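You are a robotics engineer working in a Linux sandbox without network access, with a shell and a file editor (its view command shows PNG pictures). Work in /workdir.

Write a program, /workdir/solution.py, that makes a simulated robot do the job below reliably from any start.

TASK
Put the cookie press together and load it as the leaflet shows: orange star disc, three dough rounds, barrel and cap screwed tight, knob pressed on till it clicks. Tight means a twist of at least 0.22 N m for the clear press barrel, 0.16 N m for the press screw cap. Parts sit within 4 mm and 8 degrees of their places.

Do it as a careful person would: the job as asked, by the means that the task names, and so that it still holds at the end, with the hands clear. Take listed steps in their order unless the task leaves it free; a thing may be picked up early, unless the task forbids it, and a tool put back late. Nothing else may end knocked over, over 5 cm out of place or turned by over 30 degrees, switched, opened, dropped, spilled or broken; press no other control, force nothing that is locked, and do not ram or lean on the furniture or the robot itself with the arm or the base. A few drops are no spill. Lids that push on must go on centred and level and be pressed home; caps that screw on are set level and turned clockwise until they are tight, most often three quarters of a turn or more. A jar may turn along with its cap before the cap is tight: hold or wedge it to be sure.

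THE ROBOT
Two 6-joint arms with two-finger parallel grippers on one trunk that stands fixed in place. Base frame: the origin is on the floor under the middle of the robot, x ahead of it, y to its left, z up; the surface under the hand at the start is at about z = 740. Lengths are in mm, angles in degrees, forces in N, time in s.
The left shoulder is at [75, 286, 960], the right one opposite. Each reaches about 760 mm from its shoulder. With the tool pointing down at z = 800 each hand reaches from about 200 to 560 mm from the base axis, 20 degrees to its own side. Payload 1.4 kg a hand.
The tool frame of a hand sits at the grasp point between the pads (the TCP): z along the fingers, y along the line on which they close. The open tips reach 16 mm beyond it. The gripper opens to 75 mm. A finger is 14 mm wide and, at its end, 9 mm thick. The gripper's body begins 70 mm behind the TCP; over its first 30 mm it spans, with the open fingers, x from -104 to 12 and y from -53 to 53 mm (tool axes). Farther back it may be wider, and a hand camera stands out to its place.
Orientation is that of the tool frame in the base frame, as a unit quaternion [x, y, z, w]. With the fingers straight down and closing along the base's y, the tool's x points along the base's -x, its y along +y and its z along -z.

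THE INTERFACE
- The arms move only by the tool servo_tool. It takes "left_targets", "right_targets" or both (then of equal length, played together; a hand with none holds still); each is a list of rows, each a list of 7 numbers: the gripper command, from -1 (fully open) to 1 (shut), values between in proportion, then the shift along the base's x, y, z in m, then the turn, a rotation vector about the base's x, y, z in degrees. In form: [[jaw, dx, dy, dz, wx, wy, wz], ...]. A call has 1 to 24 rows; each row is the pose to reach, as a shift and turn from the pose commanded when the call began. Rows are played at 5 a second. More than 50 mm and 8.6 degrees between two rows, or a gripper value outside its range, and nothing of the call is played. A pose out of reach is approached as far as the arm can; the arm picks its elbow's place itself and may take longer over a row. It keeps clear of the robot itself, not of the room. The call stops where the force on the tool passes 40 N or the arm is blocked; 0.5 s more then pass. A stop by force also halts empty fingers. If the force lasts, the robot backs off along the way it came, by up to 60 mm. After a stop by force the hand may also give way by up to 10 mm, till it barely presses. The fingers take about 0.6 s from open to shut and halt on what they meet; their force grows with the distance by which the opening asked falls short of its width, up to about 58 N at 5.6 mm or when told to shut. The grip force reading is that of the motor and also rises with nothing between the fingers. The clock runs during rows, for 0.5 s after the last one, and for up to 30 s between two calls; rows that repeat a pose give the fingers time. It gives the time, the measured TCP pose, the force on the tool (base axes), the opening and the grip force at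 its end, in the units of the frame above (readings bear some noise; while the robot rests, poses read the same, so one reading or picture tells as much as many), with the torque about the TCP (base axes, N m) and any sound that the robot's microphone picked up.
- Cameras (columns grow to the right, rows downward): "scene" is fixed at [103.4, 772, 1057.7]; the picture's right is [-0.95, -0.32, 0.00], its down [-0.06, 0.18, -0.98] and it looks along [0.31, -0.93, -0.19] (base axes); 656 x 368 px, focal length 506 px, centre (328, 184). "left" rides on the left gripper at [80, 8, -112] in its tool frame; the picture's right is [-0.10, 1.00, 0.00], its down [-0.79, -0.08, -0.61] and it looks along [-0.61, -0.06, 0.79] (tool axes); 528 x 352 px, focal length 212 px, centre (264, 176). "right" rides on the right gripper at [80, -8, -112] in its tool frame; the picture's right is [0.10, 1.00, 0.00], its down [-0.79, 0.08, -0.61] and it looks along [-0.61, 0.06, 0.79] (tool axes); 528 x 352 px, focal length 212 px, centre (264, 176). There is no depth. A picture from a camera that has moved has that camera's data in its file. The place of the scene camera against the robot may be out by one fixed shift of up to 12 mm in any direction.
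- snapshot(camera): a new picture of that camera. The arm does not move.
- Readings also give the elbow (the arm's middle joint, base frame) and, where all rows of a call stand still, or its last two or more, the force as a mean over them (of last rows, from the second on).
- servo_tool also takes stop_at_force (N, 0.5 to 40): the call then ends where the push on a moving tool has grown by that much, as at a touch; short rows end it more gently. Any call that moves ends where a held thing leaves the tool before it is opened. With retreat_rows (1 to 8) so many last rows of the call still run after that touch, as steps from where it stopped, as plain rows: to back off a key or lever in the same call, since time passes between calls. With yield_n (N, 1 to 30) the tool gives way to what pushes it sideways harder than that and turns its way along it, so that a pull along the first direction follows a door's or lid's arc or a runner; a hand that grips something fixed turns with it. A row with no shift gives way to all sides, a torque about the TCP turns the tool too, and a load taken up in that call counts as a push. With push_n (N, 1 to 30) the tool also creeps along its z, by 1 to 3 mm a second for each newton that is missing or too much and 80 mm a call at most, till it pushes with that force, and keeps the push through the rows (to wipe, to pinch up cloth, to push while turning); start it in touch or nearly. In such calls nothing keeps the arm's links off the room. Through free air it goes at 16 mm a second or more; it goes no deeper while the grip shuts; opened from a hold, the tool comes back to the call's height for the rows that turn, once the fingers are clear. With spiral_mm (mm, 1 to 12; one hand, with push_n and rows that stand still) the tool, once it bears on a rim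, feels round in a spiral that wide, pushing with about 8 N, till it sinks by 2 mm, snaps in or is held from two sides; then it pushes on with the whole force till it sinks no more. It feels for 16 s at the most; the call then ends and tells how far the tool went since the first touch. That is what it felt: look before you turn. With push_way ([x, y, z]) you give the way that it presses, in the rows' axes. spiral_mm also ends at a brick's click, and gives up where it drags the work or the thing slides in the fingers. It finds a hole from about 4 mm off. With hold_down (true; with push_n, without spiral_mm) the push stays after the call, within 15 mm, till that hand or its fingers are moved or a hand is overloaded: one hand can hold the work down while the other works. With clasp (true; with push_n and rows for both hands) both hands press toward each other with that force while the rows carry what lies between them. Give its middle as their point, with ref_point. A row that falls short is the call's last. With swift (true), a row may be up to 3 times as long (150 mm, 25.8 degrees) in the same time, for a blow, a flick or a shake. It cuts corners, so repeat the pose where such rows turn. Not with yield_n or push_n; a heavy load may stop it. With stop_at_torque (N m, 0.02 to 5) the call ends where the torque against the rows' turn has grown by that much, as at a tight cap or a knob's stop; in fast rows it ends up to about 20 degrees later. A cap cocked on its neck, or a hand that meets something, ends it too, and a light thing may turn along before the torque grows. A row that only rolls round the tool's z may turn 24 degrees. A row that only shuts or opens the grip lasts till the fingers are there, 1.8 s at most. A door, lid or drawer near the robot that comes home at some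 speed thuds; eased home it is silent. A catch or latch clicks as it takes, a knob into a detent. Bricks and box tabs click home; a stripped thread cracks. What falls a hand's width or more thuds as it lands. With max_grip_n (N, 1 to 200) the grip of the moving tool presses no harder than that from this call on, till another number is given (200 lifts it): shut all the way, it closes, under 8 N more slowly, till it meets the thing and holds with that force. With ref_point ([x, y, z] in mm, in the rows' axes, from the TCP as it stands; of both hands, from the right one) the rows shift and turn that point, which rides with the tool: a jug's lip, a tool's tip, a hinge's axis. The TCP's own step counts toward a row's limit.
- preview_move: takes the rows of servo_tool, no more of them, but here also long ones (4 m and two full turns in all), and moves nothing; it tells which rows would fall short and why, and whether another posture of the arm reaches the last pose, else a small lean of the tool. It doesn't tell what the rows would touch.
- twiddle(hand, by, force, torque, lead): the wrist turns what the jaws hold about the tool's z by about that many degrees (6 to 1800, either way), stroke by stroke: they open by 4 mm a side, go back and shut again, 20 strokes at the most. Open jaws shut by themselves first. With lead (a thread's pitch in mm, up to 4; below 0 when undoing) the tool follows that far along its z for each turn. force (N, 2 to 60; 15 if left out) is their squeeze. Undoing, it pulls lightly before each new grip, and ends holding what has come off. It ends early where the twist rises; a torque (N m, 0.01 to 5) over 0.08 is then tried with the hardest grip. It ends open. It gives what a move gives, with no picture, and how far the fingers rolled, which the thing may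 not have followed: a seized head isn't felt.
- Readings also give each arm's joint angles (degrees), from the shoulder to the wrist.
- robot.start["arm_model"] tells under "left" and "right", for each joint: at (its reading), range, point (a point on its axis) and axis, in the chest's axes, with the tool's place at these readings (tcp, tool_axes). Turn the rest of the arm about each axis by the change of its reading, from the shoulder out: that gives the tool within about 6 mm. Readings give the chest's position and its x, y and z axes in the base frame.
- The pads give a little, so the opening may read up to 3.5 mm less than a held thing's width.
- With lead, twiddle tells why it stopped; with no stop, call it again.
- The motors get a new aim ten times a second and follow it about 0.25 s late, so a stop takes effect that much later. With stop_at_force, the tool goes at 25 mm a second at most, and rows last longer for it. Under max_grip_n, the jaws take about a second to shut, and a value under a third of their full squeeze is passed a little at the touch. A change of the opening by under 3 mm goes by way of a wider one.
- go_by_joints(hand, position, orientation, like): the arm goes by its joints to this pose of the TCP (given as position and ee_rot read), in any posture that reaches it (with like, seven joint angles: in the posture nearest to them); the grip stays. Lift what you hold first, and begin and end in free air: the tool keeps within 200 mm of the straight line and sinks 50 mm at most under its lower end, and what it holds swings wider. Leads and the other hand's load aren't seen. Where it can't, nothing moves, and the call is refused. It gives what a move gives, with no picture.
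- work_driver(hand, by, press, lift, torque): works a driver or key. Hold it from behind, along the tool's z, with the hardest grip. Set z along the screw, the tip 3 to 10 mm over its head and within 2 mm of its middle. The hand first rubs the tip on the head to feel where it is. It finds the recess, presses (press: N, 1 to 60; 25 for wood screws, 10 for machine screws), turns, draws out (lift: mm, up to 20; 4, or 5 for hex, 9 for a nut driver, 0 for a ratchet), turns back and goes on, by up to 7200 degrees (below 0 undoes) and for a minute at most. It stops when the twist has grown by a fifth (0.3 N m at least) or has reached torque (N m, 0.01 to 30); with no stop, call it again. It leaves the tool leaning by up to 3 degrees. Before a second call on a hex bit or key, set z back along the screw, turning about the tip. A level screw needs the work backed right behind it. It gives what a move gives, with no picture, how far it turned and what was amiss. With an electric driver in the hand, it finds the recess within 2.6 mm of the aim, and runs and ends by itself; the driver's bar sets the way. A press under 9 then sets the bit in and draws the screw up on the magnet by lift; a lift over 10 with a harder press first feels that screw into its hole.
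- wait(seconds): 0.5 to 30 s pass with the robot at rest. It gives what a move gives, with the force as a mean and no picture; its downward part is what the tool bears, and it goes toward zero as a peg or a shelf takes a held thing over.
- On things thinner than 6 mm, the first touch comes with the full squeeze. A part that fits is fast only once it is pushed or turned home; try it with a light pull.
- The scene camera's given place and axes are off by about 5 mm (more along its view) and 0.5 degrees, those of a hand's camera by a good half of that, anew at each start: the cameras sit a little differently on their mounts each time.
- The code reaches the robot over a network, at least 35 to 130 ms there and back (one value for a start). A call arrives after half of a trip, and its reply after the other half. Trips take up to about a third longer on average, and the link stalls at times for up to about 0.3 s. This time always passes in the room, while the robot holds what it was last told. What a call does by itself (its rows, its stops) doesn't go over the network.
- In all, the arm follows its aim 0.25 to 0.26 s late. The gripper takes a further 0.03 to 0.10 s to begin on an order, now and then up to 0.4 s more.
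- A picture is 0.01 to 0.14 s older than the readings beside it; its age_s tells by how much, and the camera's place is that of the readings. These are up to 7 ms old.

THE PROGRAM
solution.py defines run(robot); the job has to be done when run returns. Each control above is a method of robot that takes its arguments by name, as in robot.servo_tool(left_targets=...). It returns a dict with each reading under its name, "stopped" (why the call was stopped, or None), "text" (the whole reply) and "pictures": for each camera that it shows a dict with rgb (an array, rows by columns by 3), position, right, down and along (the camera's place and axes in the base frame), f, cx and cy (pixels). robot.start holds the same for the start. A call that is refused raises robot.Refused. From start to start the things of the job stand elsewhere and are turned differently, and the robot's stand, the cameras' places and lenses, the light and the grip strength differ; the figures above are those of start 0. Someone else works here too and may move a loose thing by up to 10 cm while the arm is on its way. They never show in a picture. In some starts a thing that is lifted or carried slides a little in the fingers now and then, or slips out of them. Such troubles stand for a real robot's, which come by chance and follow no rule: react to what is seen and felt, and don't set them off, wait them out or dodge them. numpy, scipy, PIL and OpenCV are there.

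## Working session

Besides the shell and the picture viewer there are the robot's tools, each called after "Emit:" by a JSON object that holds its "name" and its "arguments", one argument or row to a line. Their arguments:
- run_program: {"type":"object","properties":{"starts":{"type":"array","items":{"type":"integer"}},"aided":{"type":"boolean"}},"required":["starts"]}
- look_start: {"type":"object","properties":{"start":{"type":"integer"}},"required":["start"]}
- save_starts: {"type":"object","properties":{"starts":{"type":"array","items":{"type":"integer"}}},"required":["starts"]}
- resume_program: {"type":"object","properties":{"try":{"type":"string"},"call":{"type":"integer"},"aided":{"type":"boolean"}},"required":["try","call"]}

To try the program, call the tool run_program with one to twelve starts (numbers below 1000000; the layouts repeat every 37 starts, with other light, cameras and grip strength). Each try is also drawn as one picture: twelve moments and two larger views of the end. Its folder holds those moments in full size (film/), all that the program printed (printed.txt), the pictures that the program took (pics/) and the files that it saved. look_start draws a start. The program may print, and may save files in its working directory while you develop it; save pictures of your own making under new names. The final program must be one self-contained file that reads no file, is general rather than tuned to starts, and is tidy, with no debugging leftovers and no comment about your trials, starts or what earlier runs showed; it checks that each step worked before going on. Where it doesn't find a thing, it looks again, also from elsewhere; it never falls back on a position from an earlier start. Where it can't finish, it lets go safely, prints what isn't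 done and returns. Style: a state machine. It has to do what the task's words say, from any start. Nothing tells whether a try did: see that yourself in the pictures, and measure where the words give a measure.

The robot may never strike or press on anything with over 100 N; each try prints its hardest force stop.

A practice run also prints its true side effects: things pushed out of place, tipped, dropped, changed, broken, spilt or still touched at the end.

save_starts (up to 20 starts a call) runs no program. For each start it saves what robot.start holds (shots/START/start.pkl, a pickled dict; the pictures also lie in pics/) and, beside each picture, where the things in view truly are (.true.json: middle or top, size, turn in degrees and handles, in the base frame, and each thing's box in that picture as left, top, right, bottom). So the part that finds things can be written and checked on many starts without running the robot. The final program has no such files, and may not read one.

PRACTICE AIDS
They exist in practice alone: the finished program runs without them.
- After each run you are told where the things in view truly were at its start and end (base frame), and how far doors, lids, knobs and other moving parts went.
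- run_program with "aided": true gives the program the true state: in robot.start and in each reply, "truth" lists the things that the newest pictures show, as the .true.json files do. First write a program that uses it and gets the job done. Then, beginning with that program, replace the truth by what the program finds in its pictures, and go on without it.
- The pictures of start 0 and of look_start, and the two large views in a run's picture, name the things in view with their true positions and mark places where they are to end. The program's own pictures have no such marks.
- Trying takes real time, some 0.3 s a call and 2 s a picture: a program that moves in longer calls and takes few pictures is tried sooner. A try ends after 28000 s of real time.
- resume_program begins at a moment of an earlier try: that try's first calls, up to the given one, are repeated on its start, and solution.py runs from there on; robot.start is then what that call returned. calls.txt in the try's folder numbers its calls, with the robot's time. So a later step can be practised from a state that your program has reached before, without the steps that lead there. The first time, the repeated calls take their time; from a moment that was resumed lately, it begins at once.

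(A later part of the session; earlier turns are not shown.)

```bash
cd /workdir; cat src/c_vision.py src/d_world.py
```

```text
# ---------------------------------------------------------------- pictures

CELL = 2.5

# Tool x, distance outward from the pad, and tool z, along a finger's edges as its camera sees them.
FINGER_EDGES = ([(7.16, 1.94, 14), (8.27, 6.19, -15.04), (9.83, 19.56, -51.12), (13.19, 18.1, -58)],
                [(-7.93, 0, 13), (-36.9, 0, -30)])
FINGER_CORNERS = np.array([(7, 0, 16), (7, 3, 16), (-8, 0, 16), (-8, 3, 16), (10, 21, -51),
                           (-62, 0, -58), (13, 0, -58), (13, 21, -58)], float)
PALM_CORNERS = np.array(list(itertools.product((-60, 14), (-56, 56), (-58, -104))), float)


def on_finger(points, side, width):
    return (np.array(points, float) + [0, width / 2, 0]) * [1, side, 1]


def edge_field(image, scale=1):
    """Edge strength from 0 to 1, as a vector at twice the angle of the edge's normal."""
    image = cv2.resize(image.astype(np.float32), None, fx=scale, fy=scale, interpolation=cv2.INTER_CUBIC)
    image = cv2.GaussianBlur(image, (0, 0), 0.55 * scale)
    gx, gy = (cv2.Sobel(image, -1, k, 1 - k, scale=scale / 8) for k in (1, 0))
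    xx, yy, xy = (cv2.transform(a, np.full((1, 3), 1 / 3)) for a in (gx * gx, gy * gy, gx * gy))
    size = np.sqrt(xx + yy) + 1e-3
    norm = size * (cv2.dilate(size, np.ones((2 * scale + 1,) * 2)) + 4)
    return np.dstack([(xx - yy) / norm, 2 * xy / norm])


def sample(image, pixels):
    pixels = np.asarray(pixels, np.float32) - 0.5
    return cv2.remap(image, pixels, None, cv2.INTER_LINEAR)


def disk(radius):
    reach = int(radius / CELL)
    x, y = np.mgrid[-reach:reach + 1, -reach:reach + 1]
    return (np.hypot(x, y) <= radius / CELL).astype(np.uint8)


def annulus(radius):
    """Weights on a circle in the grid, and twice the angle round it."""
    reach = int(radius / CELL) + 2
    y, x = np.mgrid[-reach:reach + 1, -reach:reach + 1]
    weights = np.exp(-((np.hypot(x, y) - radius / CELL) / 0.7) ** 2)
    return np.float32(weights / weights.sum()), np.float32(2 * np.arctan2(y, x))


class Grid:
    """Cells on the table, all over the work area or only round a point; rows run along x."""

    def __init__(self, around=(0, 0), reach=1000):
        self.x = np.arange(max(150, around[0] - reach), min(860, around[0] + reach), CELL, np.float32)
        self.y = np.arange(max(-400, around[1] - reach), min(440, around[1] + reach), CELL, np.float32)

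    def distance_from(self, point):
        return np.sqrt((self.x[:, None] - float(point[0])) ** 2 + (self.y - float(point[1])) ** 2)

    def peak(self, values):
        """The cell with the highest value, and its place on the table."""
        row, column = np.unravel_index(values.argmax(), values.shape)
        return (row, column), np.array([self.x[row], self.y[column], TABLE], float)

    def read(self, values, points):
        rows = ((points[..., 0] - self.x[0]) / CELL).round().astype(int).clip(0, len(self.x) - 1)
        columns = ((points[..., 1] - self.y[0]) / CELL).round().astype(int).clip(0, len(self.y) - 1)
        return values[rows, columns]


def shifts(*pairs):
    """Twists that shift along each direction by its span."""
    return np.array([[*(span * np.asarray(way)), 0, 0, 0] for way, span in pairs])


def leans(*pairs):
    return np.roll(shifts(*pairs), 3, axis=1)


def camera_pose(picture):
    return np.array(picture["position"]), np.column_stack([picture[k] for k in ("right", "down", "along")])


class View:
    """A picture of a hand camera, and where it was taken from."""

    def __init__(self, hand, picture):
        self.hand, self.rgb, self.width = hand, picture["rgb"], hand.width
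        self.focal, self.centre = picture["f"], np.array([picture["cx"], picture["cy"]])
        self.told, self.load, self.white, self.sightings = camera_pose(picture), hand.load, None, []
        self.locate()
        self.slopes = np.column_stack([self.shift_by(error) for error in np.eye(len(hand.arm.errors))])
        self.free = np.ones(self.rgb.shape[:2], np.uint8)
        for corners in [PALM_CORNERS] + [on_finger(FINGER_CORNERS, s, self.width) for s in (-1, 1)]:
            pixels = self.project(self.tcp + corners @ self.tool.T)
            cv2.fillConvexPoly(self.free, cv2.convexHull(pixels.astype(np.int32)), 0)
        self.free = cv2.erode(self.free, np.ones((9, 9)))

    def locate(self):
        """Work out the camera's true pose by what is known of the arm's errors."""
        point, axes = self.hand.told_mount
        tool = self.told[1] @ axes.T
        self.q = self.hand.arm.joints(self.told[0] - tool @ point, tool)
        self.tcp, self.tool = self.hand.arm.true_pose(self.q)
        self.eye, self.axes = self.tcp + self.tool @ self.hand.eye, self.tool @ axes

    def shift_by(self, error):
        """How the camera shifts and turns with an error of the arm."""
        tcp, tool = self.hand.arm.true_pose(self.q, self.hand.arm.errors + 0.1 * error)
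        return 10 * np.append(tcp + tool @ self.hand.eye - self.eye, turn_of(tool @ self.tool.T))

    def project(self, points):
        x, y, z = self.axes.T @ (points - self.eye).reshape(-1, 3).T
        scale = self.focal / np.maximum(z, 1)
        pixels = np.column_stack([self.centre[0] + scale * x, self.centre[1] + scale * y])
        return pixels.reshape(*points.shape[:-1], 2)

    def shows(self, points, past_fingers=False):
        """Which points lie in the picture and are not behind the gripper or its load."""
        pixels = self.project(points)
        free = np.ones_like(self.free) if past_fingers else self.free
        shown = sample(free, pixels[None])[0] > 0
        if self.load is not None and not past_fingers:
            shown &= ~self.load.placed(self.tcp, self.tool).hides(points, self.eye)
        return shown

    def table_colour(self):
        """The median colour of the middle of the table; None if little of it shows."""
        points = np.array(list(itertools.product(range(350, 610, 8), range(-240, 240, 8), [TABLE])))
        points = points[self.shows(points)]
        if len(points) > 100:
            return np.median(sample(self.rgb, self.project(points)[None])[0], axis=0)
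        return None

    def balance(self):
        """Take the table's colour for white, at this picture's brightness."""
        colour, white = self.table_colour(), self.hand.white
        self.white = white if colour is None else white * np.clip(colour[1] / white[1], 0.8, 1.25)

    def tint(self, colours):
        logs = np.log((colours + np.float32(8)) / np.float32(self.white + 8))
        red, green, blue = np.moveaxis(logs, -1, 0)
        return np.stack([red - green, green - blue, np.maximum(np.maximum(red, green), blue)], -1)

    def likeness(self, kind, body, past_fingers=False):
        """How well a body's colour agrees with its kind's, from 0 to 1; close by, the hand may shade it."""
        if kind.patch is None:
            return 1.0
        points = body.circle(*kind.patch, 24)
        points = points[self.shows(points, past_fingers) & ~body.hides(points, self.eye)]
        if len(points) < 6:
            return 0.0
        tint = self.tint(np.median(sample(self.rgb, self.project(points)[None])[0], axis=0))
        shadows = (0, 0.15, 0.3) if np.linalg.norm(body.middle - self.tcp) < 130 else (0,)
        return float(kind.likeness(tint + np.outer(shadows, (0, 0, 1))).max())

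    def filling(self, body, mouth):
        """The kind whose colour shows on a body's top, down in a tube with its mouth on this point."""
        points = np.vstack([body.circle(radius, body.shape.height, 3 * radius) for radius in range(6, 19, 2)])
        crossing = points + (self.eye - points) * (mouth[2] - points[0, 2]) / (self.eye[2] - points[0, 2])
        points = points[(np.linalg.norm(crossing - mouth, axis=1) < 19) & self.shows(points)]
        if not len(points):
            return None
        tints = self.tint(sample(self.rgb, self.project(points)[None])[0])
        warmth = tints[:, 0] + tints[:, 1]
        unshaded = np.median(tints[warmth >= np.median(warmth)], axis=0) + [0, 0, 0.4]
        return min((DISC, COCOA, VANILLA, RING), key=lambda kind: (unshaded - kind.colour) ** 2 @ [16, 16, 1])

    def overhead(self, grid, height):
        """The level at this height as if seen from above, and what shows of it."""
        corner = np.array([grid.x[0], grid.y[0], height]) - self.eye
        lens = np.array([[self.focal, 0, self.centre[0] - 0.5], [0, self.focal, self.centre[1] - 0.5], UP])
        warp = lens @ self.axes.T @ np.column_stack([CELL * LEFT, CELL * AHEAD, corner])
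        image, shown = (cv2.warpPerspective(source, warp, (len(grid.y), len(grid.x)),
                                            flags=cv2.WARP_INVERSE_MAP | cv2.INTER_LINEAR)
                        for source in (self.rgb, self.free))
        rows, columns = np.ogrid[:len(grid.x), :len(grid.y)]
        shown[warp[2, 0] * columns + warp[2, 1] * rows < -warp[2, 2]] = 0
        return image, cv2.erode(shown, np.ones((3, 3))).astype(np.float32)

    def nearness(self, grid):
        """A weight that falls off for cells far from the camera."""
        return np.minimum(1, 300**2 / (grid.distance_from(self.eye) ** 2 + float(self.eye[2] - TABLE) ** 2))

    def evidence(self, kind, level, grid):
        """A map of how much each place looks like a part of this kind, and a map of its weight."""
        score, weight, colour = 1.0, 1.0, 1.0
        for radius, height in kind.marks:
            image, shown = self.overhead(grid, level + height)
            field = edge_field(image) * shown[..., None]
            ring, angle = annulus(radius)
            share = cv2.filter2D(shown, -1, ring)
            found = (cv2.filter2D(field[..., 0], -1, ring * np.cos(angle))
                     + cv2.filter2D(field[..., 1], -1, ring * np.sin(angle)))
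            score = score * cv2.dilate(found.clip(0) / np.maximum(share, 0.7), np.ones((2, 2)))
            weight = (share > 0.7) * np.float32(weight)
        if kind.patch:
            image, _ = self.overhead(grid, level + kind.patch[1])
            colour = cv2.filter2D(kind.likeness(self.tint(image)), -1, annulus(kind.patch[0])[0])
        return score ** (1 / len(kind.marks)) * colour * weight, weight * self.nearness(grid)

    def align(self, points, tangents, motions, masked=True):
        """How much of each motion, from -1 to 1, lays these edge points best on the picture's edges.

        Also gives the mean edge strength found.
        """
        pixels = self.project(points)
        way = self.project(points + 0.1 * tangents) - pixels
        angle = 2 * np.arctan2(way[:, 1], way[:, 0])
        normals = -np.column_stack([np.cos(angle), np.sin(angle)]) / len(points)
        reach = np.array([np.abs(self.project(points + m) - pixels).max() for m in motions])
        low = np.maximum(pixels.min(0) - reach.sum() - 6, 0).astype(int)
        high = (pixels.max(0) + reach.sum() + 6).astype(int)
        crop = np.s_[low[1]:high[1], low[0]:high[0]]
        field = edge_field(self.rgb[crop], 2)
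        if masked:
            field *= self.free[crop].repeat(2, 0).repeat(2, 1)[..., None]

        def scores(amounts):
            moved = np.float32(points) + np.tensordot(np.float32(amounts), np.float32(motions), 1)
            return np.tensordot(sample(field, (self.project(moved) - low) * 2), normals, 2)

        counts = np.ceil(reach / max(0.9, (np.prod(2 * reach + 1) / 10000) ** (1 / len(reach))))
        grid = np.array(list(itertools.product(*(np.linspace(-1, 1, 2 * int(n) + 1) for n in counts))))
        best = grid[np.argmax(scores(grid) - 0.02 * (grid**2).sum(1))]
        around = np.array(list(itertools.product((0, -1, 1), repeat=len(motions)))) / counts
        for step in np.repeat([0.6, 0.3, 0.15, 0.07], 3):
            found = scores(best + step * around)
            best = best + step * around[found.argmax()]
        return best, float(found.max())

    def fit(self, body, twists, others=(), held=False):
        """Move a body, by up to these twists, till it matches the picture.

        Gives the moved body and its mean edge strength, which is 0 if too little of it shows.
        """
        for scale in (1, 0.2):
            points, tangents = body.contour(self.eye)
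            shown = self.shows(points, held)
            for other in others:
                shown &= ~other.hides(points, self.eye)
            if shown.mean() < (0.3 if self.load else 0.6) or shown.sum() < 30:
                return body, 0.0
            points, tangents = points[shown], tangents[shown]
            motions = [t[:3] + np.cross(np.radians(t[3:]), points - body.middle) for t in twists * scale]
            amounts, score = self.align(points, tangents, np.array(motions), not held)
            body = body.moved(amounts @ twists * scale)
        return body, score

    def finger_offset(self):
        """How far the fingers appear from where they are expected, in tool axes."""
        points, tangents = [], []
        for side, edge in itertools.product((-1, 1), FINGER_EDGES):
            corners = on_finger(edge, side, self.width) @ self.tool.T + self.tcp
            for a, b in zip(corners, corners[1:]):
                points += list(np.linspace(a, b, int(np.linalg.norm(b - a) / 2.5) + 2)[1:-1])
                tangents += [(b - a) / np.linalg.norm(b - a)] * (len(points) - len(tangents))
        motions = 8 * self.tool.T[:, None] * np.ones((len(points), 1))
        return 8 * self.align(np.array(points), np.array(tangents), motions, masked=False)[0]


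# ---------------------------------------------------------------- what stands where

class Thing:
    """A part, the level on which it should stand, and how far that is in doubt."""

    def __init__(self, kind, body):
        self.kind, self.body = kind, body
        self.level, self.doubt = kind.level, kind.doubt


def level_shifts(span):
    return shifts((AHEAD, span), (LEFT, span))


def cheapest(entries):
    return min(entries, key=lambda entry: entry[0])


class World:
    """The things on the table, fitted together with the arms' errors to all pictures."""

    SURE = 0.25

    def __init__(self, arms):
        self.arms, self.things, self.views = arms, [], []

    def others(self, thing):
        return [other.body for other in self.things if other is not thing]

    @staticmethod
    def match(view, kind, body, span, others=()):
        """The body fitted to a picture, and how surely it is a part of that kind."""
        body, strength = view.fit(body, level_shifts(span), others)
        return body, strength and strength * view.likeness(kind, body)

    def sight(self, view):
        """Note where in a picture the things show that are still at their places."""
        view.sightings = []
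        for thing in self.things:
            body, quality = self.match(view, thing.kind, thing.body, 4, self.others(thing))
            if quality > self.SURE:
                view.sightings.append((thing, view.project(body.middle), body.shape.height / 2))

    def learn(self, view):
        """Mend the arms' errors and the things' places by one more picture."""
        self.sight(view)
        self.views.append(view)
        self.adjust()

    def unpin(self, thing):
        """Part a thing that moves from the pictures of its old place."""
        former = copy.copy(thing)
        for view in self.views:
            view.sightings = [(former if seen is thing else seen, *rest) for seen, *rest in view.sightings]

    def measure(self, view, thing):
        """Put a thing's place right by a picture from close by; False if it isn't about there."""
        body, quality = self.match(view, thing.kind, thing.body, 7, self.others(thing))
        if quality < self.SURE:
            return False
        if apart(body.foot, thing.body.foot) > 4:
            self.unpin(thing)
        thing.body = body
        return True

    def trace(self, thing, views, reach=1000):
        """Find again a thing that was moved; False if these pictures don't show it."""
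        grid = Grid(thing.body.foot, reach)
        levels = np.arange(TABLE, thing.kind.level + 1, 9)
        quality, bodies = max((self.search(thing.kind, level, views, grid, 3, thing) for level in levels),
                              key=lambda found: found[0])
        if quality < self.SURE or not bodies:
            return False
        self.unpin(thing)
        thing.body = Body(thing.kind.shape, np.median([body.foot for body in bodies.values()], axis=0))
        thing.level = thing.body.foot[2]
        return True

    def search(self, kind, level, views, grid, slack, itself=None):
        """The likeliest place of a part: how sure it is, and its body in each view that shows it."""
        maps = [view.evidence(kind, level, grid) for view in views]
        total = sum(cv2.dilate(score, disk(slack)) * weight for score, weight in maps)
        total /= sum(weight for _, weight in maps) + 0.3
        for other in self.others(itself):
            total[grid.distance_from(other.foot) < other.shape.radius + kind.shape.radius - 6] = 0
        best = 0.0, {}
        for _ in range(4):
            cell, place = grid.peak(total)
            if total[cell] <= 0.05 + best[0] / 2:
                break
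            away = grid.distance_from(place)
            bodies, merit, count = {}, 0.0, 0.3
            for view, (score, weight) in zip(views, maps):
                if weight[cell] > 0:
                    foot = grid.peak((score + 1) * (away <= slack + CELL))[1] + (level - TABLE) * UP
                    body, quality = self.match(view, kind, Body(kind.shape, foot), 4, self.others(itself))
                    merit, count = merit + quality * weight[cell], count + (quality > 0) * weight[cell]
                    if quality > self.SURE:
                        bodies[view] = body
            best = max(best, (merit / count, bodies), key=lambda found: found[0])
            total[away < 25 + slack] = 0
        return best

    def find(self, kind, slack):
        """Search all pictures for a part and enter it among the things, if it shows."""
        quality, bodies = self.search(kind, kind.level, self.views, Grid(), slack)
        if quality > 0.8 * self.SURE and bodies:
            thing = Thing(kind, Body(kind.shape, np.median([body.foot for body in bodies.values()], axis=0)))
            self.things.append(thing)
            for view, body in bodies.items():
                view.sightings.append((thing, view.project(body.middle), body.shape.height / 2))

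    def adjust(self, tolerances=(2.0, 2.0)):
        """Least squares for the arms' errors and the things' places; misfits past the tolerance count less."""
        views = [view for view in self.views if view.sightings]
        things = list(dict.fromkeys(s[0] for view in views for s in view.sightings))
        size = len(Kinematics.USUAL)
        first = {owner: size * k for k, owner in enumerate(self.arms)}
        first.update({thing: size * len(self.arms) + 3 * k for k, thing in enumerate(things)})
        for tolerance in tolerances:
            weights = np.concatenate([arm.SPREAD for arm in self.arms]
                                     + [[100, 100, thing.doubt] for thing in things]) ** -2.0
            wanted = np.concatenate([arm.USUAL - arm.errors for arm in self.arms]
                                    + [(thing.level - thing.body.foot[2]) * UP for thing in things])
            normal, pull = np.diag(weights), weights * wanted
            for view in views:
                slopes, misses, spread = self.linearise(view, first, len(pull), tolerance)
                weighted = np.linalg.solve(spread, slopes)
                normal += slopes.T @ weighted
                pull += misses @ weighted
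            step = np.linalg.solve(normal, pull)
            for arm in self.arms:
                arm.errors = arm.errors + step[first[arm]:][:size]
            for thing in things:
                thing.body = thing.body.moved(np.append(step[first[thing]:][:3], np.zeros(3)))
            for view in self.views:
                view.locate()

    @staticmethod
    def linearise(view, first, size, tolerance):
        """A picture's misfits, their slopes against the unknowns, and their covariance."""
        slopes = np.zeros((2 * len(view.sightings), size))
        by_pose, misses, noise = [], [], []
        for k, (thing, pixel, height) in enumerate(view.sightings):
            point = thing.body.foot + height * UP
            x, y, z = (point - view.eye) @ view.axes
            by_point = view.focal / z * np.array([[1, 0, -x / z], [0, 1, -y / z]]) @ view.axes.T
            slopes[2 * k:2 * k + 2, first[thing]:first[thing] + 3] = by_point
            by_pose.append(np.hstack([-by_point, np.radians(np.cross(by_point, point - view.eye))]))
            miss = pixel - view.project(point)
            blur = math.hypot(0.3, (0.2 + 0.2 * thing.doubt) * view.focal / z)
            misses += list(miss)
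            noise += [blur**2 * (1 + miss @ miss / tolerance**2) ** 2] * 2
        by_pose, start = np.vstack(by_pose), first[view.hand.arm]
        slopes[:, start:start + view.slopes.shape[1]] = by_pose @ view.slopes
        wobble = by_pose * np.repeat([0.4, 0.1], 3)
        return slopes, np.array(misses), np.diag(noise) + wobble @ wobble.T

    def missing(self):
        return list((Counter(VIVID + PLAIN) - Counter(thing.kind for thing in self.things)).elements())

    def take_stock(self):
        """Fit the arms' errors to the vivid parts, then find the others by the mended poses."""
        self.things = []
        for view in self.views:
            view.sightings = []
        for kind in VIVID:
            self.find(kind, 30)
        self.adjust((100, 30, 10, 5, 3))
        for kind in self.missing():
            self.find(kind, 5)
            self.adjust((5,))
        for view in self.views:
            self.sight(view)
        self.adjust()
```

```bash
cd /workdir; cat src/e_hands.py src/f_plan.py
```

```text
# ---------------------------------------------------------------- moving the arms

# With the elbow's angle under this, the arm is nearly straight and the hand swings at each quick move.
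STRAIGHT = 42.0

# The front edge (x, z) of the bench that carries the arms, and points in the hand that keep 26 mm off it.
BENCH = np.array([165.0, 853.0])
HULL = np.array([(80, 0, -120)] + [(x, y, z) for x, z in ((-88, -56), (-4, -70), (-36, -4), (-12, -4))
                                   for y in (-40, 40)], float)


def steps_between(a, b, step, angle=7.0):
    """Into how many rows the way between two poses has to be cut."""
    return 1 + int(max(np.linalg.norm(b[0] - a[0]) / step, np.linalg.norm(turn_of(b[1] @ a[1].T)) / angle))


class Link:
    """The robot, its latest readings and the sounds that it has heard."""

    def __init__(self, robot):
        self.robot, self.now, self.heard = robot, robot.start, ""

    def servo(self, **arguments):
        try:
            self.now = self.robot.servo_tool(**arguments)
        except self.robot.Refused as refusal:
            raise Trouble(f"a move was refused ({refusal})") from refusal
        self.heard += str(self.now.get("heard", ""))
        return self.now


class Hand:
    """An arm with its gripper and camera.

    load is the body that it holds, in the tool's frame; lost is where the last one slipped out.
    """

    def __init__(self, link, name, side):
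        self.link, self.name, self.side, self.arm = link, name, side, Kinematics(side)
        self.jaw, self.load, self.lost, self.white = -1.0, None, None, None
        tcp, axes = self.told_pose
        eye, eye_axes = camera_pose(link.now["pictures"][name])
        self.told_mount = (eye - tcp) @ axes, axes.T @ eye_axes
        self.eye = self.told_mount[0]

    def reading(self, name):
        return np.array(self.link.now[f"{self.name}_{name}"], float)

    @property
    def width(self):
        return float(self.reading("gripper_width"))

    @property
    def told_pose(self):
        return self.reading("position"), Rotation.from_quat(self.reading("ee_rot")).as_matrix()

    @property
    def q(self):
        q = self.arm.joints(*self.told_pose)
        return np.delete(self.reading("joint angles"), 2) if q is None else q

    @property
    def pose(self):
        return self.arm.true_pose(self.q)

    @property
    def carried(self):
        return self.load.placed(*self.pose)

    def facing(self, point, swing=0.0, pitch=0.0):
        """Tool axes at a point, swung from the direction in which the arm reaches out to it."""
        return attitude(bearing(point - self.arm.base) + swing, pitch)

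    def off_bench(self, q):
        """How much closer the hand could get to the bench."""
        tcp, axes, _ = self.arm.chain(q)
        return float(np.hypot(*((tcp + HULL @ axes.T)[:, ::2] - BENCH).clip(0).T).min()) - 26

    def reaches(self, tcp, axes, slack=2.0):
        """The joint angles for a pose, or None if it is too near the arm's limits or the bench."""
        q = self.arm.solve(tcp, axes, 2)
        return q if self.arm.slack(q) >= slack and self.off_bench(q) > slack else None

    def aim(self, tcp, axes):
        """What the readings will say at a true pose."""
        q = self.arm.solve(tcp, axes)
        if self.arm.slack(q) < -2:
            raise Trouble(f"the {self.name} arm can't reach far enough")
        return self.arm.chain(q)[:2]

    def servo(self, moves, **options):
        """Play rows of a shift and a turn; False if the call was stopped."""
        rows = [[float(v) for v in (self.jaw, *np.divide(shift, 1000), *spin)] for shift, spin in moves]
        stopped = self.link.servo(**{f"{self.name}_targets": rows}, **options)["stopped"]
        if self.load is not None and (self.width < 3 or "left the tool" in (stopped or "")):
            self.lost, self.load = self.carried, None
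            raise Trouble(f"the {self.name} hand lost its load")
        return not stopped

    def eased(self, poses):
        """These poses, with short steps and a rest added where the arm is nearly straight."""
        way, last, rest = [], self.q, 0
        for pose in poses:
            q = self.arm.joints(*pose)
            q = last if q is None else q
            count = int(abs(min(q[2], STRAIGHT) - min(last[2], STRAIGHT)) / 0.4)
            way += [self.arm.chain(between)[:2] for between in np.linspace(last, q, count + 2)[1:-1]] + [pose]
            last, rest = q, 8 if count else max(0, rest - 1)
        return way + way[-1:] * rest

    def play(self, poses, **options):
        """Go through poses as the readings tell them, which also takes out the arm's lag so far."""
        poses = self.eased(poses)
        for first in range(0, len(poses), 22):
            tcp, axes = self.told_pose
            moves = [(p - tcp, turn_of(a @ axes.T)) for p, a in poses[first:first + 22]]
            if not self.servo(moves, **options):
                return False
        return True

    def nudge(self, shift=(0, 0, 0), rest=0, **options):
        """Shift from the commanded pose, then stand still for some rows."""
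        return self.servo([(shift, np.zeros(3))] * (1 + rest), **options)

    def screw(self, angle, rows=1, rest=0, **options):
        """Turn clockwise about the true vertical, from the commanded pose."""
        tcp, axes = self.pose
        (start, start_axes), *poses = (self.aim(tcp, turn(-a * UP) @ axes) for a in np.linspace(0, angle, rows + 1))
        return self.servo([(p - start, turn_of(a @ start_axes.T)) for p, a in poses + poses[-1:] * rest], **options)

    def glide(self, tcp, axes, step=15.0, **options):
        """Go straight to a pose."""
        start, goal = self.told_pose, self.aim(tcp, axes)
        spin = turn_of(goal[1] @ start[1].T)
        shares = np.linspace(0, 1, steps_between(start, goal, step) + 1)[1:]
        poses = [(start[0] + s * (goal[0] - start[0]), turn(s * spin) @ start[1]) for s in shares]
        return self.play(poses + [goal], **options)

    def settle(self, tcp, axes, within=0.5):
        """Come to rest right at a pose, always from the same side so that friction acts alike."""
        goal = self.aim(tcp, axes)
        detour = goal[0] + self.facing(tcp) @ [0, 3, -3], goal[1]
        for _ in range(4):
            if apart(self.told_pose[0], goal[0]) < within and abs(self.told_pose[0][2] - goal[0][2]) < 1.5:
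                return
            self.play([detour, detour, goal, goal])

    def follow(self, way):
        """Go along joint angles."""
        poses = [self.arm.chain(q)[:2] for q in way]
        if not self.play(poses + poses[-1:]):
            raise Trouble(f"the {self.name} arm was stopped on its way")

    def sink(self, depth, force=5.0):
        """Feel downward, by about this depth at most, till the tool bears on something."""
        tcp, axes = self.pose
        way = self.aim(tcp - depth * UP, axes)[0] - self.aim(tcp, axes)[0]
        push = {"push_n": force, "push_way": list(way / np.linalg.norm(way))}
        height, rows = tcp[2], min(23, int(depth / 4))
        while height > tcp[2] - depth - 8:
            self.nudge(rest=rows, **push)
            before, height, rows = height, self.pose[0][2], 2
            if before - height < 1.5:
                return

    def ease_off(self):
        """Rise just so far that the tool bears on nothing."""
        height = self.pose[0][2]
        for _ in range(8):
            if self.pose[0][2] < height + 1.2:
                self.nudge(2.5 * UP)

    def withdraw(self, distance):
        """Go back and up, as far as the arm reaches."""
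        tcp, axes = self.pose
        for share, way in itertools.product((1, 0.75, 0.5, 0.25), (UP - axes[:, 2], -axes[:, 2])):
            goal = tcp + share * distance * way / np.linalg.norm(way)
            if self.reaches(goal, axes, 0) is not None:
                self.glide(goal, axes, 10)
                return

    def grip(self, force):
        self.jaw = 1.0
        self.nudge(rest=1, max_grip_n=force)

    def open(self, width=75.0):
        jaw = 1 - min(width, 75) / 37.5
        if jaw != self.jaw:
            self.jaw, self.load = jaw, None
            self.nudge()

    def look(self):
        view = View(self, self.link.robot.snapshot(camera=self.name)["pictures"][self.name])
        if self.white is not None:
            view.balance()
        return view

    def inspect_load(self):
        """Take a picture and see in it how the load sits in the fingers."""
        view = self.look()
        x, y, z = view.tool.T
        before = self.load.placed(view.tcp, view.tool)
        body, _ = view.fit(before, np.vstack([shifts((x, 5), (y, 1.5), (z, 5)), leans((y, 6))]), held=True)
        points = before.contour(view.eye)[0]
        moved = body.foot + (points - before.foot) @ before.axes @ body.axes.T
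        if np.linalg.norm(view.project(moved) - view.project(points), axis=1).mean() > 1.5:
            self.load = view.load = body.within(view.tcp, view.tool)
        return view

    def deepen(self, drop):
        """Take the load to be this much lower than thought, along the ray on which the camera sees it."""
        ray = self.load.middle - self.eye
        self.load = self.load.moved(np.append(-drop * ray / (ray @ self.load.axes[:, 2]), np.zeros(3)))

    def calibrate(self, views):
        """Find the camera's place by the fingers, and its white balance by the table."""
        self.eye = self.eye - np.median([view.finger_offset() for view in views], axis=0)
        self.white = np.median([c for c in map(View.table_colour, views) if c is not None], axis=0)
        for view in views:
            view.locate()
            view.balance()


# ---------------------------------------------------------------- planning

# Spheres that enclose a finger (x, z, radius) and the rest of the hand (x, y, z, radius), in tool axes.
FINGER_SPHERES = ([(x, 11, 5) for x in (3, -4)] + [(x, 1, 6) for x in (2, -6, -13)]
                  + [(x, -12, 7) for x in (2, -9, -20)] + [(x, -27, 9) for x in (1, -14, -29)]
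                  + [(x, -45, 11) for x in (0, -15, -30, -45)])
BODY_SPHERES = ([(x, y, -79, 20) for x in (-86, -59, -32, -5) for y in (-37, -12, 12, 37)]
                + [(80, 0, -112, 24), (45, 0, -130, 18), (-44, 0, -130, 48)])

# How far the fingertips reach beyond the TCP.
TIP = 16.0

# How far back a hand stands to look at a thing before it takes it.
HOVER = 50.0

# How far the wrist is wound either way for a stroke of screwing.
WIND = 110.0


class Handling(NamedTuple):
    """How a part is held: at what height, how far beyond the TCP, at what width and how hard.

    On their way to it the fingers are wider by play.
    """
    height: float
    beyond: float
    width: float
    force: float
    play: float = 24.0

    @property
    def opening(self):
        return min(75.0, self.width + self.play)

    def load(self, shape, pitch):
        """A body so held at this pitch, in the tool's frame."""
        axes = attitude(0, pitch).T
        return Body(shape, self.beyond * UP - self.height * axes[:, 2], axes)

    def raised(self, height):
        return self._replace(height=self.height + height, force=200)

    def stretched(self):
        """The same with the very tips, for a thing at the end of the arm's reach."""
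        return self._replace(beyond=self.beyond + 6)


HANDLING = {RING: Handling(14, 9, 58, 40), DISC: Handling(2, 14, 47, 25),
            BARREL: Handling(80, 8, 48, 200), COCOA: Handling(20, 8, 40, 15),
            VANILLA: Handling(20, 8, 40, 15), PLUNGER: Handling(68, 4, 11, 40),
            CAP: Handling(11, 11.5, 58, 40), KNOB: Handling(20, 10, 36, 200)}


class Grip(NamedTuple):
    """A way to take hold of a thing."""
    hand: Hand
    axes: np.ndarray
    handling: Handling

    def pose(self, body, back=0.0):
        """The tool's pose at the body, or so far back on its way there."""
        way = UP - self.axes[:, 2]
        point = body.foot + body.axes[:, 2] * self.handling.height
        return point - self.axes[:, 2] * self.handling.beyond + back * way / np.linalg.norm(way), self.axes

    def lookout(self, body):
        """The pose from which to look at the body first; by the bench, the camera has to see past its edge."""
        tcp, axes = self.pose(body, HOVER)
        return tcp + max(0, BENCH[0] + 75 - body.foot[0]) * AHEAD, axes


def pitch_of(load):
    """The tool's pitch at which a load stands upright."""
    return math.degrees(math.atan2(-load.axes[0, 2], -load.axes[2, 2]))


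def upright(hand, load, foot, swing):
    """The tool's pose with a load standing upright on a point."""
    axes = hand.facing(foot, swing, pitch_of(load))
    return foot - axes @ load.foot, axes


def spheres(hand, q, width, load=None):
    """Centres and radii of spheres round the fingers, the load, the hand and the forearm, in this order."""
    tcp, axes, (_, elbow, wrist, knuckle) = hand.arm.chain(q)
    local = [(x, side * (width / 2 + r - 1), z, r) for side in (-1, 1) for x, z, r in FINGER_SPHERES]
    for _, radius, low, high in load.shape.solids + load.shape.walls if load else ():
        local += [(*(load.foot + z * load.axes[:, 2]), radius) for z in np.arange(low + 4, high, 18)]
    local = np.array(local + BODY_SPHERES, float)
    true_tcp, true_axes = hand.arm.true_pose(q)
    links = np.vstack([knuckle, np.linspace(wrist, elbow, 5)]) + true_tcp - tcp
    return np.vstack([true_tcp + local[:, :3] @ true_axes.T, links]), np.append(local[:, 3], [45] * 6)


class Planner:
    """Finds free places, grips and ways among the things of a world.

    failed lists the poses at which a grip went wrong.
    """

    SWINGS = sorted(range(-105, 106, 15), key=abs)

    def __init__(self, world):
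        self.world, self.grid = world, Grid()
        self.bare, self.leaflet, self.rest, self.failed = None, math.inf, [], []

    def map_table(self):
        """Work out where the table is bare, and where the leaflet and the discs' rest stand."""
        world, votes, weights = self.world, 0.0, 0.1
        for view in world.views:
            image, shown = view.overhead(self.grid, TABLE)
            weight = shown * view.nearness(self.grid)
            votes += weight * (((view.tint(image) / np.float32([0.07, 0.07, 0.2])) ** 2).sum(-1) < 1)
            weights += weight
        self.bare = cv2.medianBlur((votes > 0.4 * weights).astype(np.uint8), 3)
        discs = [t.body.foot for t in world.things if t.kind in (DISC, BLUE, YELLOW)]
        middle = np.abs(self.grid.y) < 150
        ends = (cv2.erode(self.bare, disk(10))[:, middle] * self.grid.x[:, None]).max(0)
        self.leaflet = max(np.percentile(ends, 15) + 10, *(t.body.foot[0] + 40 for t in world.things))
        along = max((a - b for a in discs for b in discs), key=np.linalg.norm)
        along = along / np.linalg.norm(along) if along.any() else AHEAD
        self.rest = [(*(discs[0] + k * along)[:2], 32, TABLE + 10) for k in range(-90, 91, 15)]
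        for thing in world.things:
            if thing.kind in PLAIN + (KNOB,):
                away = self.grid.distance_from(thing.body.foot) - thing.body.shape.radius
                if self.bare[(away > 14) & (away < 20)].mean() > 0.88:
                    self.bare[away <= 14] = 1
            if thing.doubt > 1:
                self.ground(thing)

    def ground(self, thing):
        """Take a thing's level for sure where it stands on the bare table, and doubt it elsewhere."""
        under = self.bare[self.grid.distance_from(thing.body.foot) < thing.body.shape.radius + 3]
        thing.doubt = 0.2 if under.size and under.mean() > 0.95 else 4.0
        if thing.doubt < 1:
            thing.level = thing.body.foot[2] = TABLE

    def obstacles(self, ignore=None):
        """Upright cylinders (x, y, radius, top) round all things but one."""
        columns = [column for body in self.world.others(ignore) for column in body.columns()]
        return np.reshape(self.rest + columns, (-1, 4))

    def room(self, centres, radii, obstacles):
        """The least gap between some spheres and the things or the leaning leaflet."""
        aside = np.hypot(centres[:, :1] - obstacles[:, 0], centres[:, 1:2] - obstacles[:, 1]) - obstacles[:, 2]
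        gaps = np.hypot(aside.clip(0), (centres[:, 2:] - obstacles[:, 3]).clip(0)).min(1, initial=999)
        leaflet = self.leaflet + 0.3 * (centres[:, 2] - TABLE) - centres[:, 0]
        return float((np.minimum(gaps, leaflet) - radii).min())

    def strain(self, hand, poses, width, obstacles, wanted):
        """The cost of these poses for want of room or for a straight arm; infinite if one can't be taken."""
        room, elbow = wanted, STRAIGHT + 4
        for pose in poses:
            q = hand.reaches(*pose)
            if q is None:
                return math.inf
            centres, radii = spheres(hand, q, width)
            body = (centres[:, 2] - radii - TABLE)[2 * len(FINGER_SPHERES):].min()
            room, elbow = min(room, body + 8, self.room(centres, radii, obstacles)), min(elbow, q[2])
        return (wanted - room) ** 2 / 3 + (STRAIGHT + 4 - elbow) ** 2 / 6 if room > wanted / 3 else math.inf

    def grip(self, hand, thing, handling, surcharges):
        """The cost and the best of a hand's grips on a thing, given what each pitch costs later on."""
        obstacles, best = self.obstacles(thing), (math.inf, None)
        for (pitch, surcharge), swing in itertools.product(surcharges.items(), self.SWINGS):
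            cost = pitch + surcharge + abs(swing) / 12
            if cost < best[0]:
                grip = Grip(hand, hand.facing(thing.body.foot, swing, pitch), handling)
                poses = [grip.pose(thing.body), grip.lookout(thing.body), grip.pose(thing.body, HOVER / 2)]
                cost += 25 * sum(steps_between(poses[0], pose, 12, 25) == 1 for pose in self.failed)
                best = cheapest([best, (cost + self.strain(hand, poses, handling.opening, obstacles, 16), grip)])
        return best

    def rake(self, thing, hands):
        """A way to set the shut fingertips on a thing's top with the wrist rolled, which reaches farthest."""
        obstacles, best = self.obstacles(thing), (math.inf, None)
        for hand, pitch, roll in itertools.product(hands, (45, 50, 55, 60), (90, -90)):
            axes = hand.facing(thing.body.foot, 0, pitch) @ about(2, roll)
            grip = Grip(hand, axes, Handling(thing.body.shape.height + 10, TIP, 0, 0, 4))
            poses = [grip.pose(thing.body, back) for back in (0, HOVER)]
            best = cheapest([best, (pitch + self.strain(hand, poses, 4, obstacles, 16), grip)])
        return best[1]

    def delivery(self, hand, load, foot, heights, onto=None):
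        """The cost and the best swing for holding a load upright at these heights over a point."""
        obstacles, best = self.obstacles(onto), (math.inf, None)
        for swing in self.SWINGS:
            if abs(swing) / 12 < best[0]:
                poses = [upright(hand, load, foot + height * UP, swing) for height in heights]
                best = cheapest([best, (abs(swing) / 12 + self.strain(hand, poses, 70, obstacles, 20), swing)])
        return best

    def spot_costs(self, thing, hands):
        """A map of how ill each place suits for standing a thing on, to be worked at by these hands.

        The hands need room on the near side of far things, and on the far side of those by the bench.
        """
        margin = cv2.distanceTransform(np.pad(self.bare, 1), cv2.DIST_L2, 5)[1:-1, 1:-1] * CELL
        costs = np.where(margin > thing.body.shape.radius + 8, 3 * (60 - margin).clip(0), math.inf)
        costs += 6 * (BENCH[0] + 90 - self.grid.x[:, None]).clip(0)
        for other in self.world.others(thing):
            gap = self.grid.distance_from(other.foot) - other.shape.radius - thing.body.shape.radius
            wanted = 75 if other.shape.height > 50 else 50
            costs += np.where(gap > 18, 2 * (wanted - gap).clip(0), math.inf)
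            base = min((hand.arm.base for hand in hands), key=lambda point: apart(point, other.foot))
            if other.foot[0] < BENCH[0] + 80 and other.shape is not DISC_SHAPE:
                costs += 3 * (130 - self.grid.distance_from(other.foot + 50 * AHEAD)).clip(0)
            if apart(base, other.foot) > 520:
                behind = other.foot + (base - other.foot) * 160 / apart(base, other.foot)
                costs += (120 - self.grid.distance_from(behind)).clip(0) * (apart(base, other.foot) - 520) / 100
        return costs

    def spots(self, thing, hand, heir):
        """Free places near a thing where one hand can stand it and another, or the same, take it; best first."""
        away = self.grid.distance_from(hand.arm.base)
        costs = self.spot_costs(thing, [heir]) + np.where((230 < away) & (away < 610), 0, math.inf)
        costs += 0.3 * self.grid.distance_from(thing.body.foot)
        costs += (np.abs(self.grid.distance_from(heir.arm.base) - 380) - 90).clip(0)
        while costs.min() < math.inf:
            place = self.grid.peak(-costs)[1]
            yield place
            costs[self.grid.distance_from(place) < 40] = math.inf

    def site(self, press, hands):
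        """Where to build the press, and the hand that can screw on it there."""
        found = []
        for main, helper in (hands, hands[::-1]):
            near, far = (self.grid.distance_from(hand.arm.base) for hand in (main, helper))
            costs = self.spot_costs(press, hands) + np.where((270 < near) & (near < 435), 0, math.inf)
            costs += 0.6 * (far - 440).clip(0) + 200 * (far > 620)
            costs += 2 * (near - 400).clip(0) + 2 * (330 - near).clip(0)
            costs += 110 * (self.grid.distance_from(press.body.foot) > CELL)
            cell, place = self.grid.peak(-costs)
            found.append((costs[cell], place, main))
        cost, place, main = cheapest(found)
        if cost == math.inf:
            raise Trouble("there is no free place for the press")
        return place, main

    def meeting(self, hand, holder):
        """Where one hand can turn the lifted press while the other holds its ring, and the holder's pitch."""
        obstacles, best = self.obstacles(), (math.inf, None)
        for x, y, z in itertools.product(range(280, 441, 40), range(40, 241, 40), (830, 860, 885)):
            place = np.array([x, y * hand.side, z], float)
            poses = [upright(hand, hand.load, place, swing) for swing in (0, WIND, -WIND)]
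            cost = apart(place, hand.pose[0]) / 50 + (z - 830) / 10 + self.strain(hand, poses, 60, obstacles, 20)
            for pitch in (85, 80) if cost < best[0] else ():
                axes = holder.facing(place, 0, pitch)
                poses = [(place + 12 * UP - back * axes[:, 2], axes) for back in (90, 45, 4)]
                strain = self.strain(holder, poses, 75, obstacles, 30)
                best = cheapest([best, (cost + 85 - pitch + strain, (place, pitch))])
        if best[1] is None:
            raise Trouble("the hands find no place to meet")
        return best[1]

    def way(self, hand, goal):
        """Joint angles, row by row, of the lowest way to a goal that keeps well clear of everything."""
        obstacles, best = self.obstacles(), (-math.inf, None)
        for height in (0, 880, 920, 960, 1000, 1050):
            stops = [hand.q, self.raised(hand, hand.q, height), self.raised(hand, goal, height), goal]
            way = stops[:1]
            for a, b in zip(stops, stops[1:]):
                if a is not b and np.abs(a - b).max() > 0.2:
                    probes = [hand.arm.chain(q)[:2] for q in np.linspace(a, b, 5)]
                    count = max(steps_between(p, q, 8, 1.8) for p, q in zip(probes, probes[1:]))
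                    way += list(np.linspace(a, b, count + 1)[1:])
            rooms = []
            for q in way:
                centres, radii = spheres(hand, q, hand.width, hand.load)
                rooms.append(min(self.room(centres, radii, obstacles), (centres[:, 2] - radii).min() - TABLE - 25,
                                 hand.off_bench(q) + 30))
            ramp = 6.0 * np.arange(len(way))
            wanted = np.minimum(np.minimum(rooms[0] + ramp, rooms[-1] + ramp[::-1]), 30)
            best = max(best, (min(rooms - wanted), way[1:] or [goal]), key=lambda found: found[0])
            if best[0] > -3:
                break
        return best[1]

    @staticmethod
    def raised(hand, q, height):
        """Joint angles with the tool at least this high, drawn in as far as that needs."""
        tcp, axes, _ = hand.arm.chain(q)
        inward = (hand.arm.base - tcp) * [1, 1, 0] / apart(hand.arm.base, tcp)
        for pull in range(0, 300, 15) if tcp[2] < height else ():
            found = hand.arm.joints(tcp + pull * inward + (height - tcp[2]) * UP, axes)
            if hand.arm.slack(found) > 2 and found[2] > STRAIGHT:
                return found
        return q
```

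```bash
cd /workdir; sed -n 1,310p src/g_job.py
```

```text
# ---------------------------------------------------------------- the job

class Step(NamedTuple):
    """A part's place in the press.

    Heights are those of its foot over the table: where it ends up, where it meets the press when
    it is off centre, and how low it gets in the hand. It is lined up from gap above the mouth, and
    goes in with its far edge dipped by lean. twist is what it is screwed to, in N m.
    """
    kind: Kind
    seat: float
    mouth: float
    release: float
    gap: float = 32.0
    lean: float = 0.0
    twist: float = 0.0


STEPS = (Step(DISC, 8, 32, 25, gap=48, lean=20), Step(BARREL, 13, 24, 17.5, twist=0.22),
         Step(COCOA, 13, 108, 98), Step(VANILLA, 37, 108, 98), Step(COCOA, 61, 108, 98),
         Step(PLUNGER, 85, 108, 85), Step(CAP, 96, 175, 101, gap=24, twist=0.16), Step(KNOB, 165, 175, 165, gap=24))

# The pitches of the hand, and those at which its camera judges distances well.
PITCHES = range(0, 56, 5)
STEEP = range(0, 26, 5)

# Poses of the left hand (x, y, z, yaw, pitch); the right one's are mirrored.
PARK = (230, 390, 1000, 25, 0)
LOOKOUTS = ((330, 300, 990, 0, 0), (400, 260, 980, -5, 30), (470, 130, 930, -100, 15),
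            (350, 70, 980, -35, 25), (270, 90, 960, -60, -5), (400, 10, 920, 30, 5), (300, 150, 910, 10, 12))


def mirrored(hand, x, y, z, yaw, pitch):
    return np.array([x, y * hand.side, z], float), attitude(yaw * hand.side, pitch)


class Job:
    """The state machine. Each state is a method that returns the next one."""

    TRIES = 8

    def __init__(self, robot):
        self.link = Link(robot)
        self.hands = Hand(self.link, "left", 1), Hand(self.link, "right", -1)
        self.world = World([hand.arm for hand in self.hands])
        self.planner = Planner(self.world)
        self.hand = self.main = self.hands[1]
        self.press = self.before = self.part = self.carrying = None
        self.stage, self.swing = self.survey, 0.0
        self.done = self.troubles = self.misses = self.moves = self.rounds = 0

    @property
    def step(self):
        return STEPS[self.done]

    def run(self, state=None):
        state = state or self.survey
        while state:
            try:
                state = state()
            except Exception as trouble:
                print(f"{state.__name__}: {trouble}")
                self.troubles += 1
                state = self.recover if self.troubles < self.TRIES else self.give_up

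    # ------------------------------------------------------------ getting about and looking

    def other(self, hand):
        return self.hands[hand is self.hands[0]]

    def travel(self, hand, tcp, axes):
        goal = hand.reaches(tcp, axes, -1)
        if goal is None:
            raise Trouble(f"the {hand.name} arm can't reach far enough")
        hand.follow(self.planner.way(hand, goal))

    def park(self, hand):
        self.travel(hand, *mirrored(hand, *PARK))

    def use(self, hand):
        """Go on with this hand, with the other one out of the way."""
        if hand is not self.hand:
            self.park(self.hand)
            self.hand = hand
        return hand

    def scout(self, hand):
        """Pictures from the lookouts that are clear; each round has other ones."""
        self.use(hand).open()
        shift = 30 * turn(100 * self.rounds * UP)[:, 0] * (self.rounds > 0)
        for lookout in LOOKOUTS:
            tcp, axes = mirrored(hand, *lookout)
            if self.planner.strain(hand, [(tcp + shift, axes)], 75, self.planner.obstacles(), 25) == 0:
                self.travel(hand, tcp + shift, axes)
                yield hand.look()

    def seek(self, thing):
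        """Look all over the table for a thing that has left its place."""
        views = []
        self.rounds += 1
        for hand in (self.hand, self.other(self.hand)):
            for view in self.scout(hand):
                views.append(view)
                if len(views) > 1 and self.world.trace(thing, views[-3:]):
                    return
        raise Trouble(f"the {thing.kind.name} is nowhere to be seen")

    def steepest(self, thing, handling):
        """The best grip on a thing by either hand, if nothing is to be carried."""
        return cheapest([self.planner.grip(hand, thing, handling, dict.fromkeys(PITCHES, 4 * (hand is not self.hand)))
                         for hand in self.hands])[1]

    def visit(self, thing):
        """A picture of a thing from close above."""
        grip = self.steepest(thing, Handling(thing.body.shape.height - 5, 0, 75, 0))
        if grip:
            self.use(grip.hand).open()
            self.travel(grip.hand, *grip.lookout(thing.body))
        return self.hand.look()

    def confirm(self, view, thing):
        """Whether a thing is still at its place; if not, find out where it went."""
        if view.load is None:
            self.world.learn(view)
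        before = thing.body
        if self.world.measure(view, thing):
            return apart(before.foot, thing.body.foot) < 5
        if not self.world.trace(thing, [view], 140):
            if view.load is not None:
                raise Trouble(f"the {thing.kind.name} has left its place")
            self.seek(thing)
        self.planner.ground(thing)
        return False

    # ------------------------------------------------------------ handling

    def best_grip(self, thing, handling, place=None, heights=(0, 35), lean=0.0, choosy=False):
        """The best grip of either hand that can also hold a thing over this place, or over a free one."""
        found = [(50 if choosy else math.inf, None)]
        for hand in self.hands:
            goal = next(self.planner.spots(thing, hand, self.main), None) if place is None else place
            if goal is not None:
                surcharges = {pitch + lean: 4 * (hand is not self.hand) - lean + self.planner.delivery(
                    hand, handling.load(thing.kind.shape, pitch), goal, heights, self.press)[0]
                    for pitch in (STEEP if choosy else PITCHES)}
                found.append(self.planner.grip(hand, thing, handling, surcharges))
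        return cheapest(found)[1]

    def press_grip(self):
        """The grip for putting the next part into the press: a good one, till the part has been moved twice."""
        step = self.step
        heights = step.release, step.mouth + step.gap
        return self.best_grip(self.part, HANDLING[step.kind], self.press.body.foot, heights, step.lean, self.moves < 2)

    def screwing_grip(self):
        """A grip from straight above on the press's top part, with the wrist wound back."""
        handling = HANDLING[self.step.kind].raised(self.step.seat + 2)
        return Grip(self.main, self.main.facing(self.press.body.foot, WIND), handling)

    def approach(self, thing, choose):
        """Hover at a thing in the way that choose gives, following it if it is moved meanwhile."""
        for _ in range(6):
            grip = choose()
            if grip is None:
                raise Trouble(f"there is no way to take the {thing.kind.name}")
            hand = self.use(grip.hand)
            hand.open(grip.handling.opening)
            self.travel(hand, *grip.lookout(thing.body))
            pose = grip.pose(thing.body)
            if self.confirm(hand.look(), thing):
                self.world.unpin(thing)
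                return grip
            self.planner.failed.append(pose)
        raise Trouble(f"the {thing.kind.name} doesn't stay put")

    def take(self, thing, choose):
        """Grip a thing in the way that choose gives."""
        grip = self.approach(thing, choose)
        hand, pose = grip.hand, grip.pose(thing.body)
        self.planner.failed.append(pose)
        hand.glide(*grip.pose(thing.body, 28), 12)
        hand.glide(*pose, 5)
        if np.linalg.norm(hand.pose[0] - pose[0]) > 9:
            raise Trouble(f"the fingers met something on their way to the {thing.kind.name}")
        hand.settle(*pose, within=1.5)
        hand.grip(grip.handling.force)
        if not -4.5 < hand.width - grip.handling.width < 1.5 + thing.doubt:
            raise Trouble(f"the fingers missed the {thing.kind.name}")
        self.planner.failed.pop()
        return grip

    def lift(self, thing, grip):
        """See how a thing that was just gripped sits in the fingers, and raise it."""
        hand = grip.hand
        held = thing.body.within(*hand.pose)
        axes = attitude(0, pitch_of(held)).T
        point = (held.foot + grip.handling.height * held.axes[:, 2]) * [1, 0, 1]
        hand.load = Body(held.shape, point - grip.handling.height * axes[:, 2], axes)
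        across = grip.axes[:, 1]
        twists = shifts((across, 2), (np.cross(across, UP), 7))
        hand.load = hand.look().fit(hand.carried, twists, held=True)[0].within(*hand.pose)
        self.world.things.remove(thing)
        self.carrying = thing
        hand.glide(hand.pose[0] + 12 * UP, grip.axes, 6)
        hand.glide(*grip.pose(thing.body, HOVER))

    def let_go(self, hand, push=5, play=26):
        """Ease off this push, open and go back."""
        hand.nudge(push * UP)
        hand.open(hand.width + play)
        self.carrying = None
        hand.withdraw(HOVER)

    def set_down(self, *wanted):
        """Stand the load on the table, at the wanted place or else at a free one close by."""
        hand, thing = self.hand, self.carrying
        thing.body = hand.carried
        for place in itertools.chain(wanted, self.planner.spots(thing, hand, self.main)):
            _, swing = self.planner.delivery(hand, hand.load, place, (0, 35))
            if swing is not None:
                self.travel(hand, *upright(hand, hand.load, place + 35 * UP, swing))
                hand.inspect_load()
                hand.glide(*upright(hand, hand.load, place + 12 * UP, swing), 6)
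                hand.sink(12)
                if hand.carried.foot[2] < TABLE + 10:
                    break
                hand.withdraw(HOVER)
        else:
            raise Trouble(f"the {thing.kind.name} can't be set down")
        self.stand(thing, hand.carried.foot)
        self.let_go(hand)
        self.confirm(hand.look(), thing)

    def stand(self, thing, point):
        """Enter a thing as standing on the table under a point."""
        thing.body = Body(thing.kind.shape, [point[0], point[1], TABLE])
        self.world.things.append(thing)
        self.planner.ground(thing)

    def hold_over(self, thing, load, heights):
        """Hold a load at the last of these heights over a thing, and see whether that is still there."""
        hand = self.hand
        _, self.swing = self.planner.delivery(hand, load, thing.body.foot, heights, thing)
        if self.swing is None:
            raise Trouble(f"the load can't be brought to the {thing.kind.name}")
        self.travel(hand, *upright(hand, load, thing.body.foot + heights[-1] * UP, self.swing))
        return self.confirm(hand.inspect_load(), thing)

    def leaned(self):
        """A body that stands upright when the load leans as the step asks."""
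        return self.hand.load.moved(np.append(np.zeros(3), -self.step.lean * LEFT))

    def over_press(self, height, out=0.0):
        """The tool's pose with the load so high over the press, and so far beyond its middle."""
        tcp, axes = upright(self.hand, self.leaned(), self.press.body.foot + height * UP, self.swing)
        return tcp + out * np.cross(axes[:, 1], UP), axes

    def shift_press(self, point):
        """Take the press to have been dragged to under a point."""
        self.world.unpin(self.press)
        self.press.body = Body(self.press.kind.shape, [point[0], point[1], TABLE])

    def restack(self, height=None):
        """Have the press's shape show the step's part at this height, or not at all."""
        self.world.unpin(self.press)
        self.press.kind = self.before if height is None else self.before.topped(self.step.kind, height)
        self.press.body = Body(self.press.kind.shape, self.press.body.foot)

    # ------------------------------------------------------------ states

    def survey(self):
        """Look over the table with both hands and find all the parts."""
        for hand in self.hands:
            views = list(self.scout(hand))
            hand.calibrate(views)
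            self.world.views += views
        self.rounds += 1
        self.world.take_stock()
        missing = [kind.name for kind in self.world.missing() if kind not in (BLUE, YELLOW)]
        if missing:
            raise Trouble(f"not found: {', '.join(missing)}")
        self.planner.map_table()
        self.press = next(thing for thing in self.world.things if thing.kind is RING)
        self.stage = self.place_ring
        return self.stage

    def place_ring(self):
        """Have the ring stand where both hands can work at it."""
        ring = self.press
        place, self.main = self.planner.site(ring, self.hands)
        if apart(place, ring.body.foot) > 2 * CELL:
            if self.best_grip(ring, HANDLING[RING], place) is None:
                self.part = ring
                return self.relocate
            self.lift(ring, self.take(ring, lambda: self.best_grip(ring, HANDLING[RING], place)))
            self.set_down(place)
        self.stage = self.fetch
        return self.stage

    def fetch(self):
        """Pick up the next part."""
        parts = [thing for thing in self.world.things if thing.kind is self.step.kind]
        self.part = min(parts, key=lambda thing: apart(thing.body.foot, self.press.body.foot))
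        self.before, self.misses = self.press.kind, 0
        if self.part.doubt > 1 or self.press_grip() is None:
            return self.relocate
        self.lift(self.part, self.take(self.part, self.press_grip))
        return self.line_up

    def relocate(self):
```

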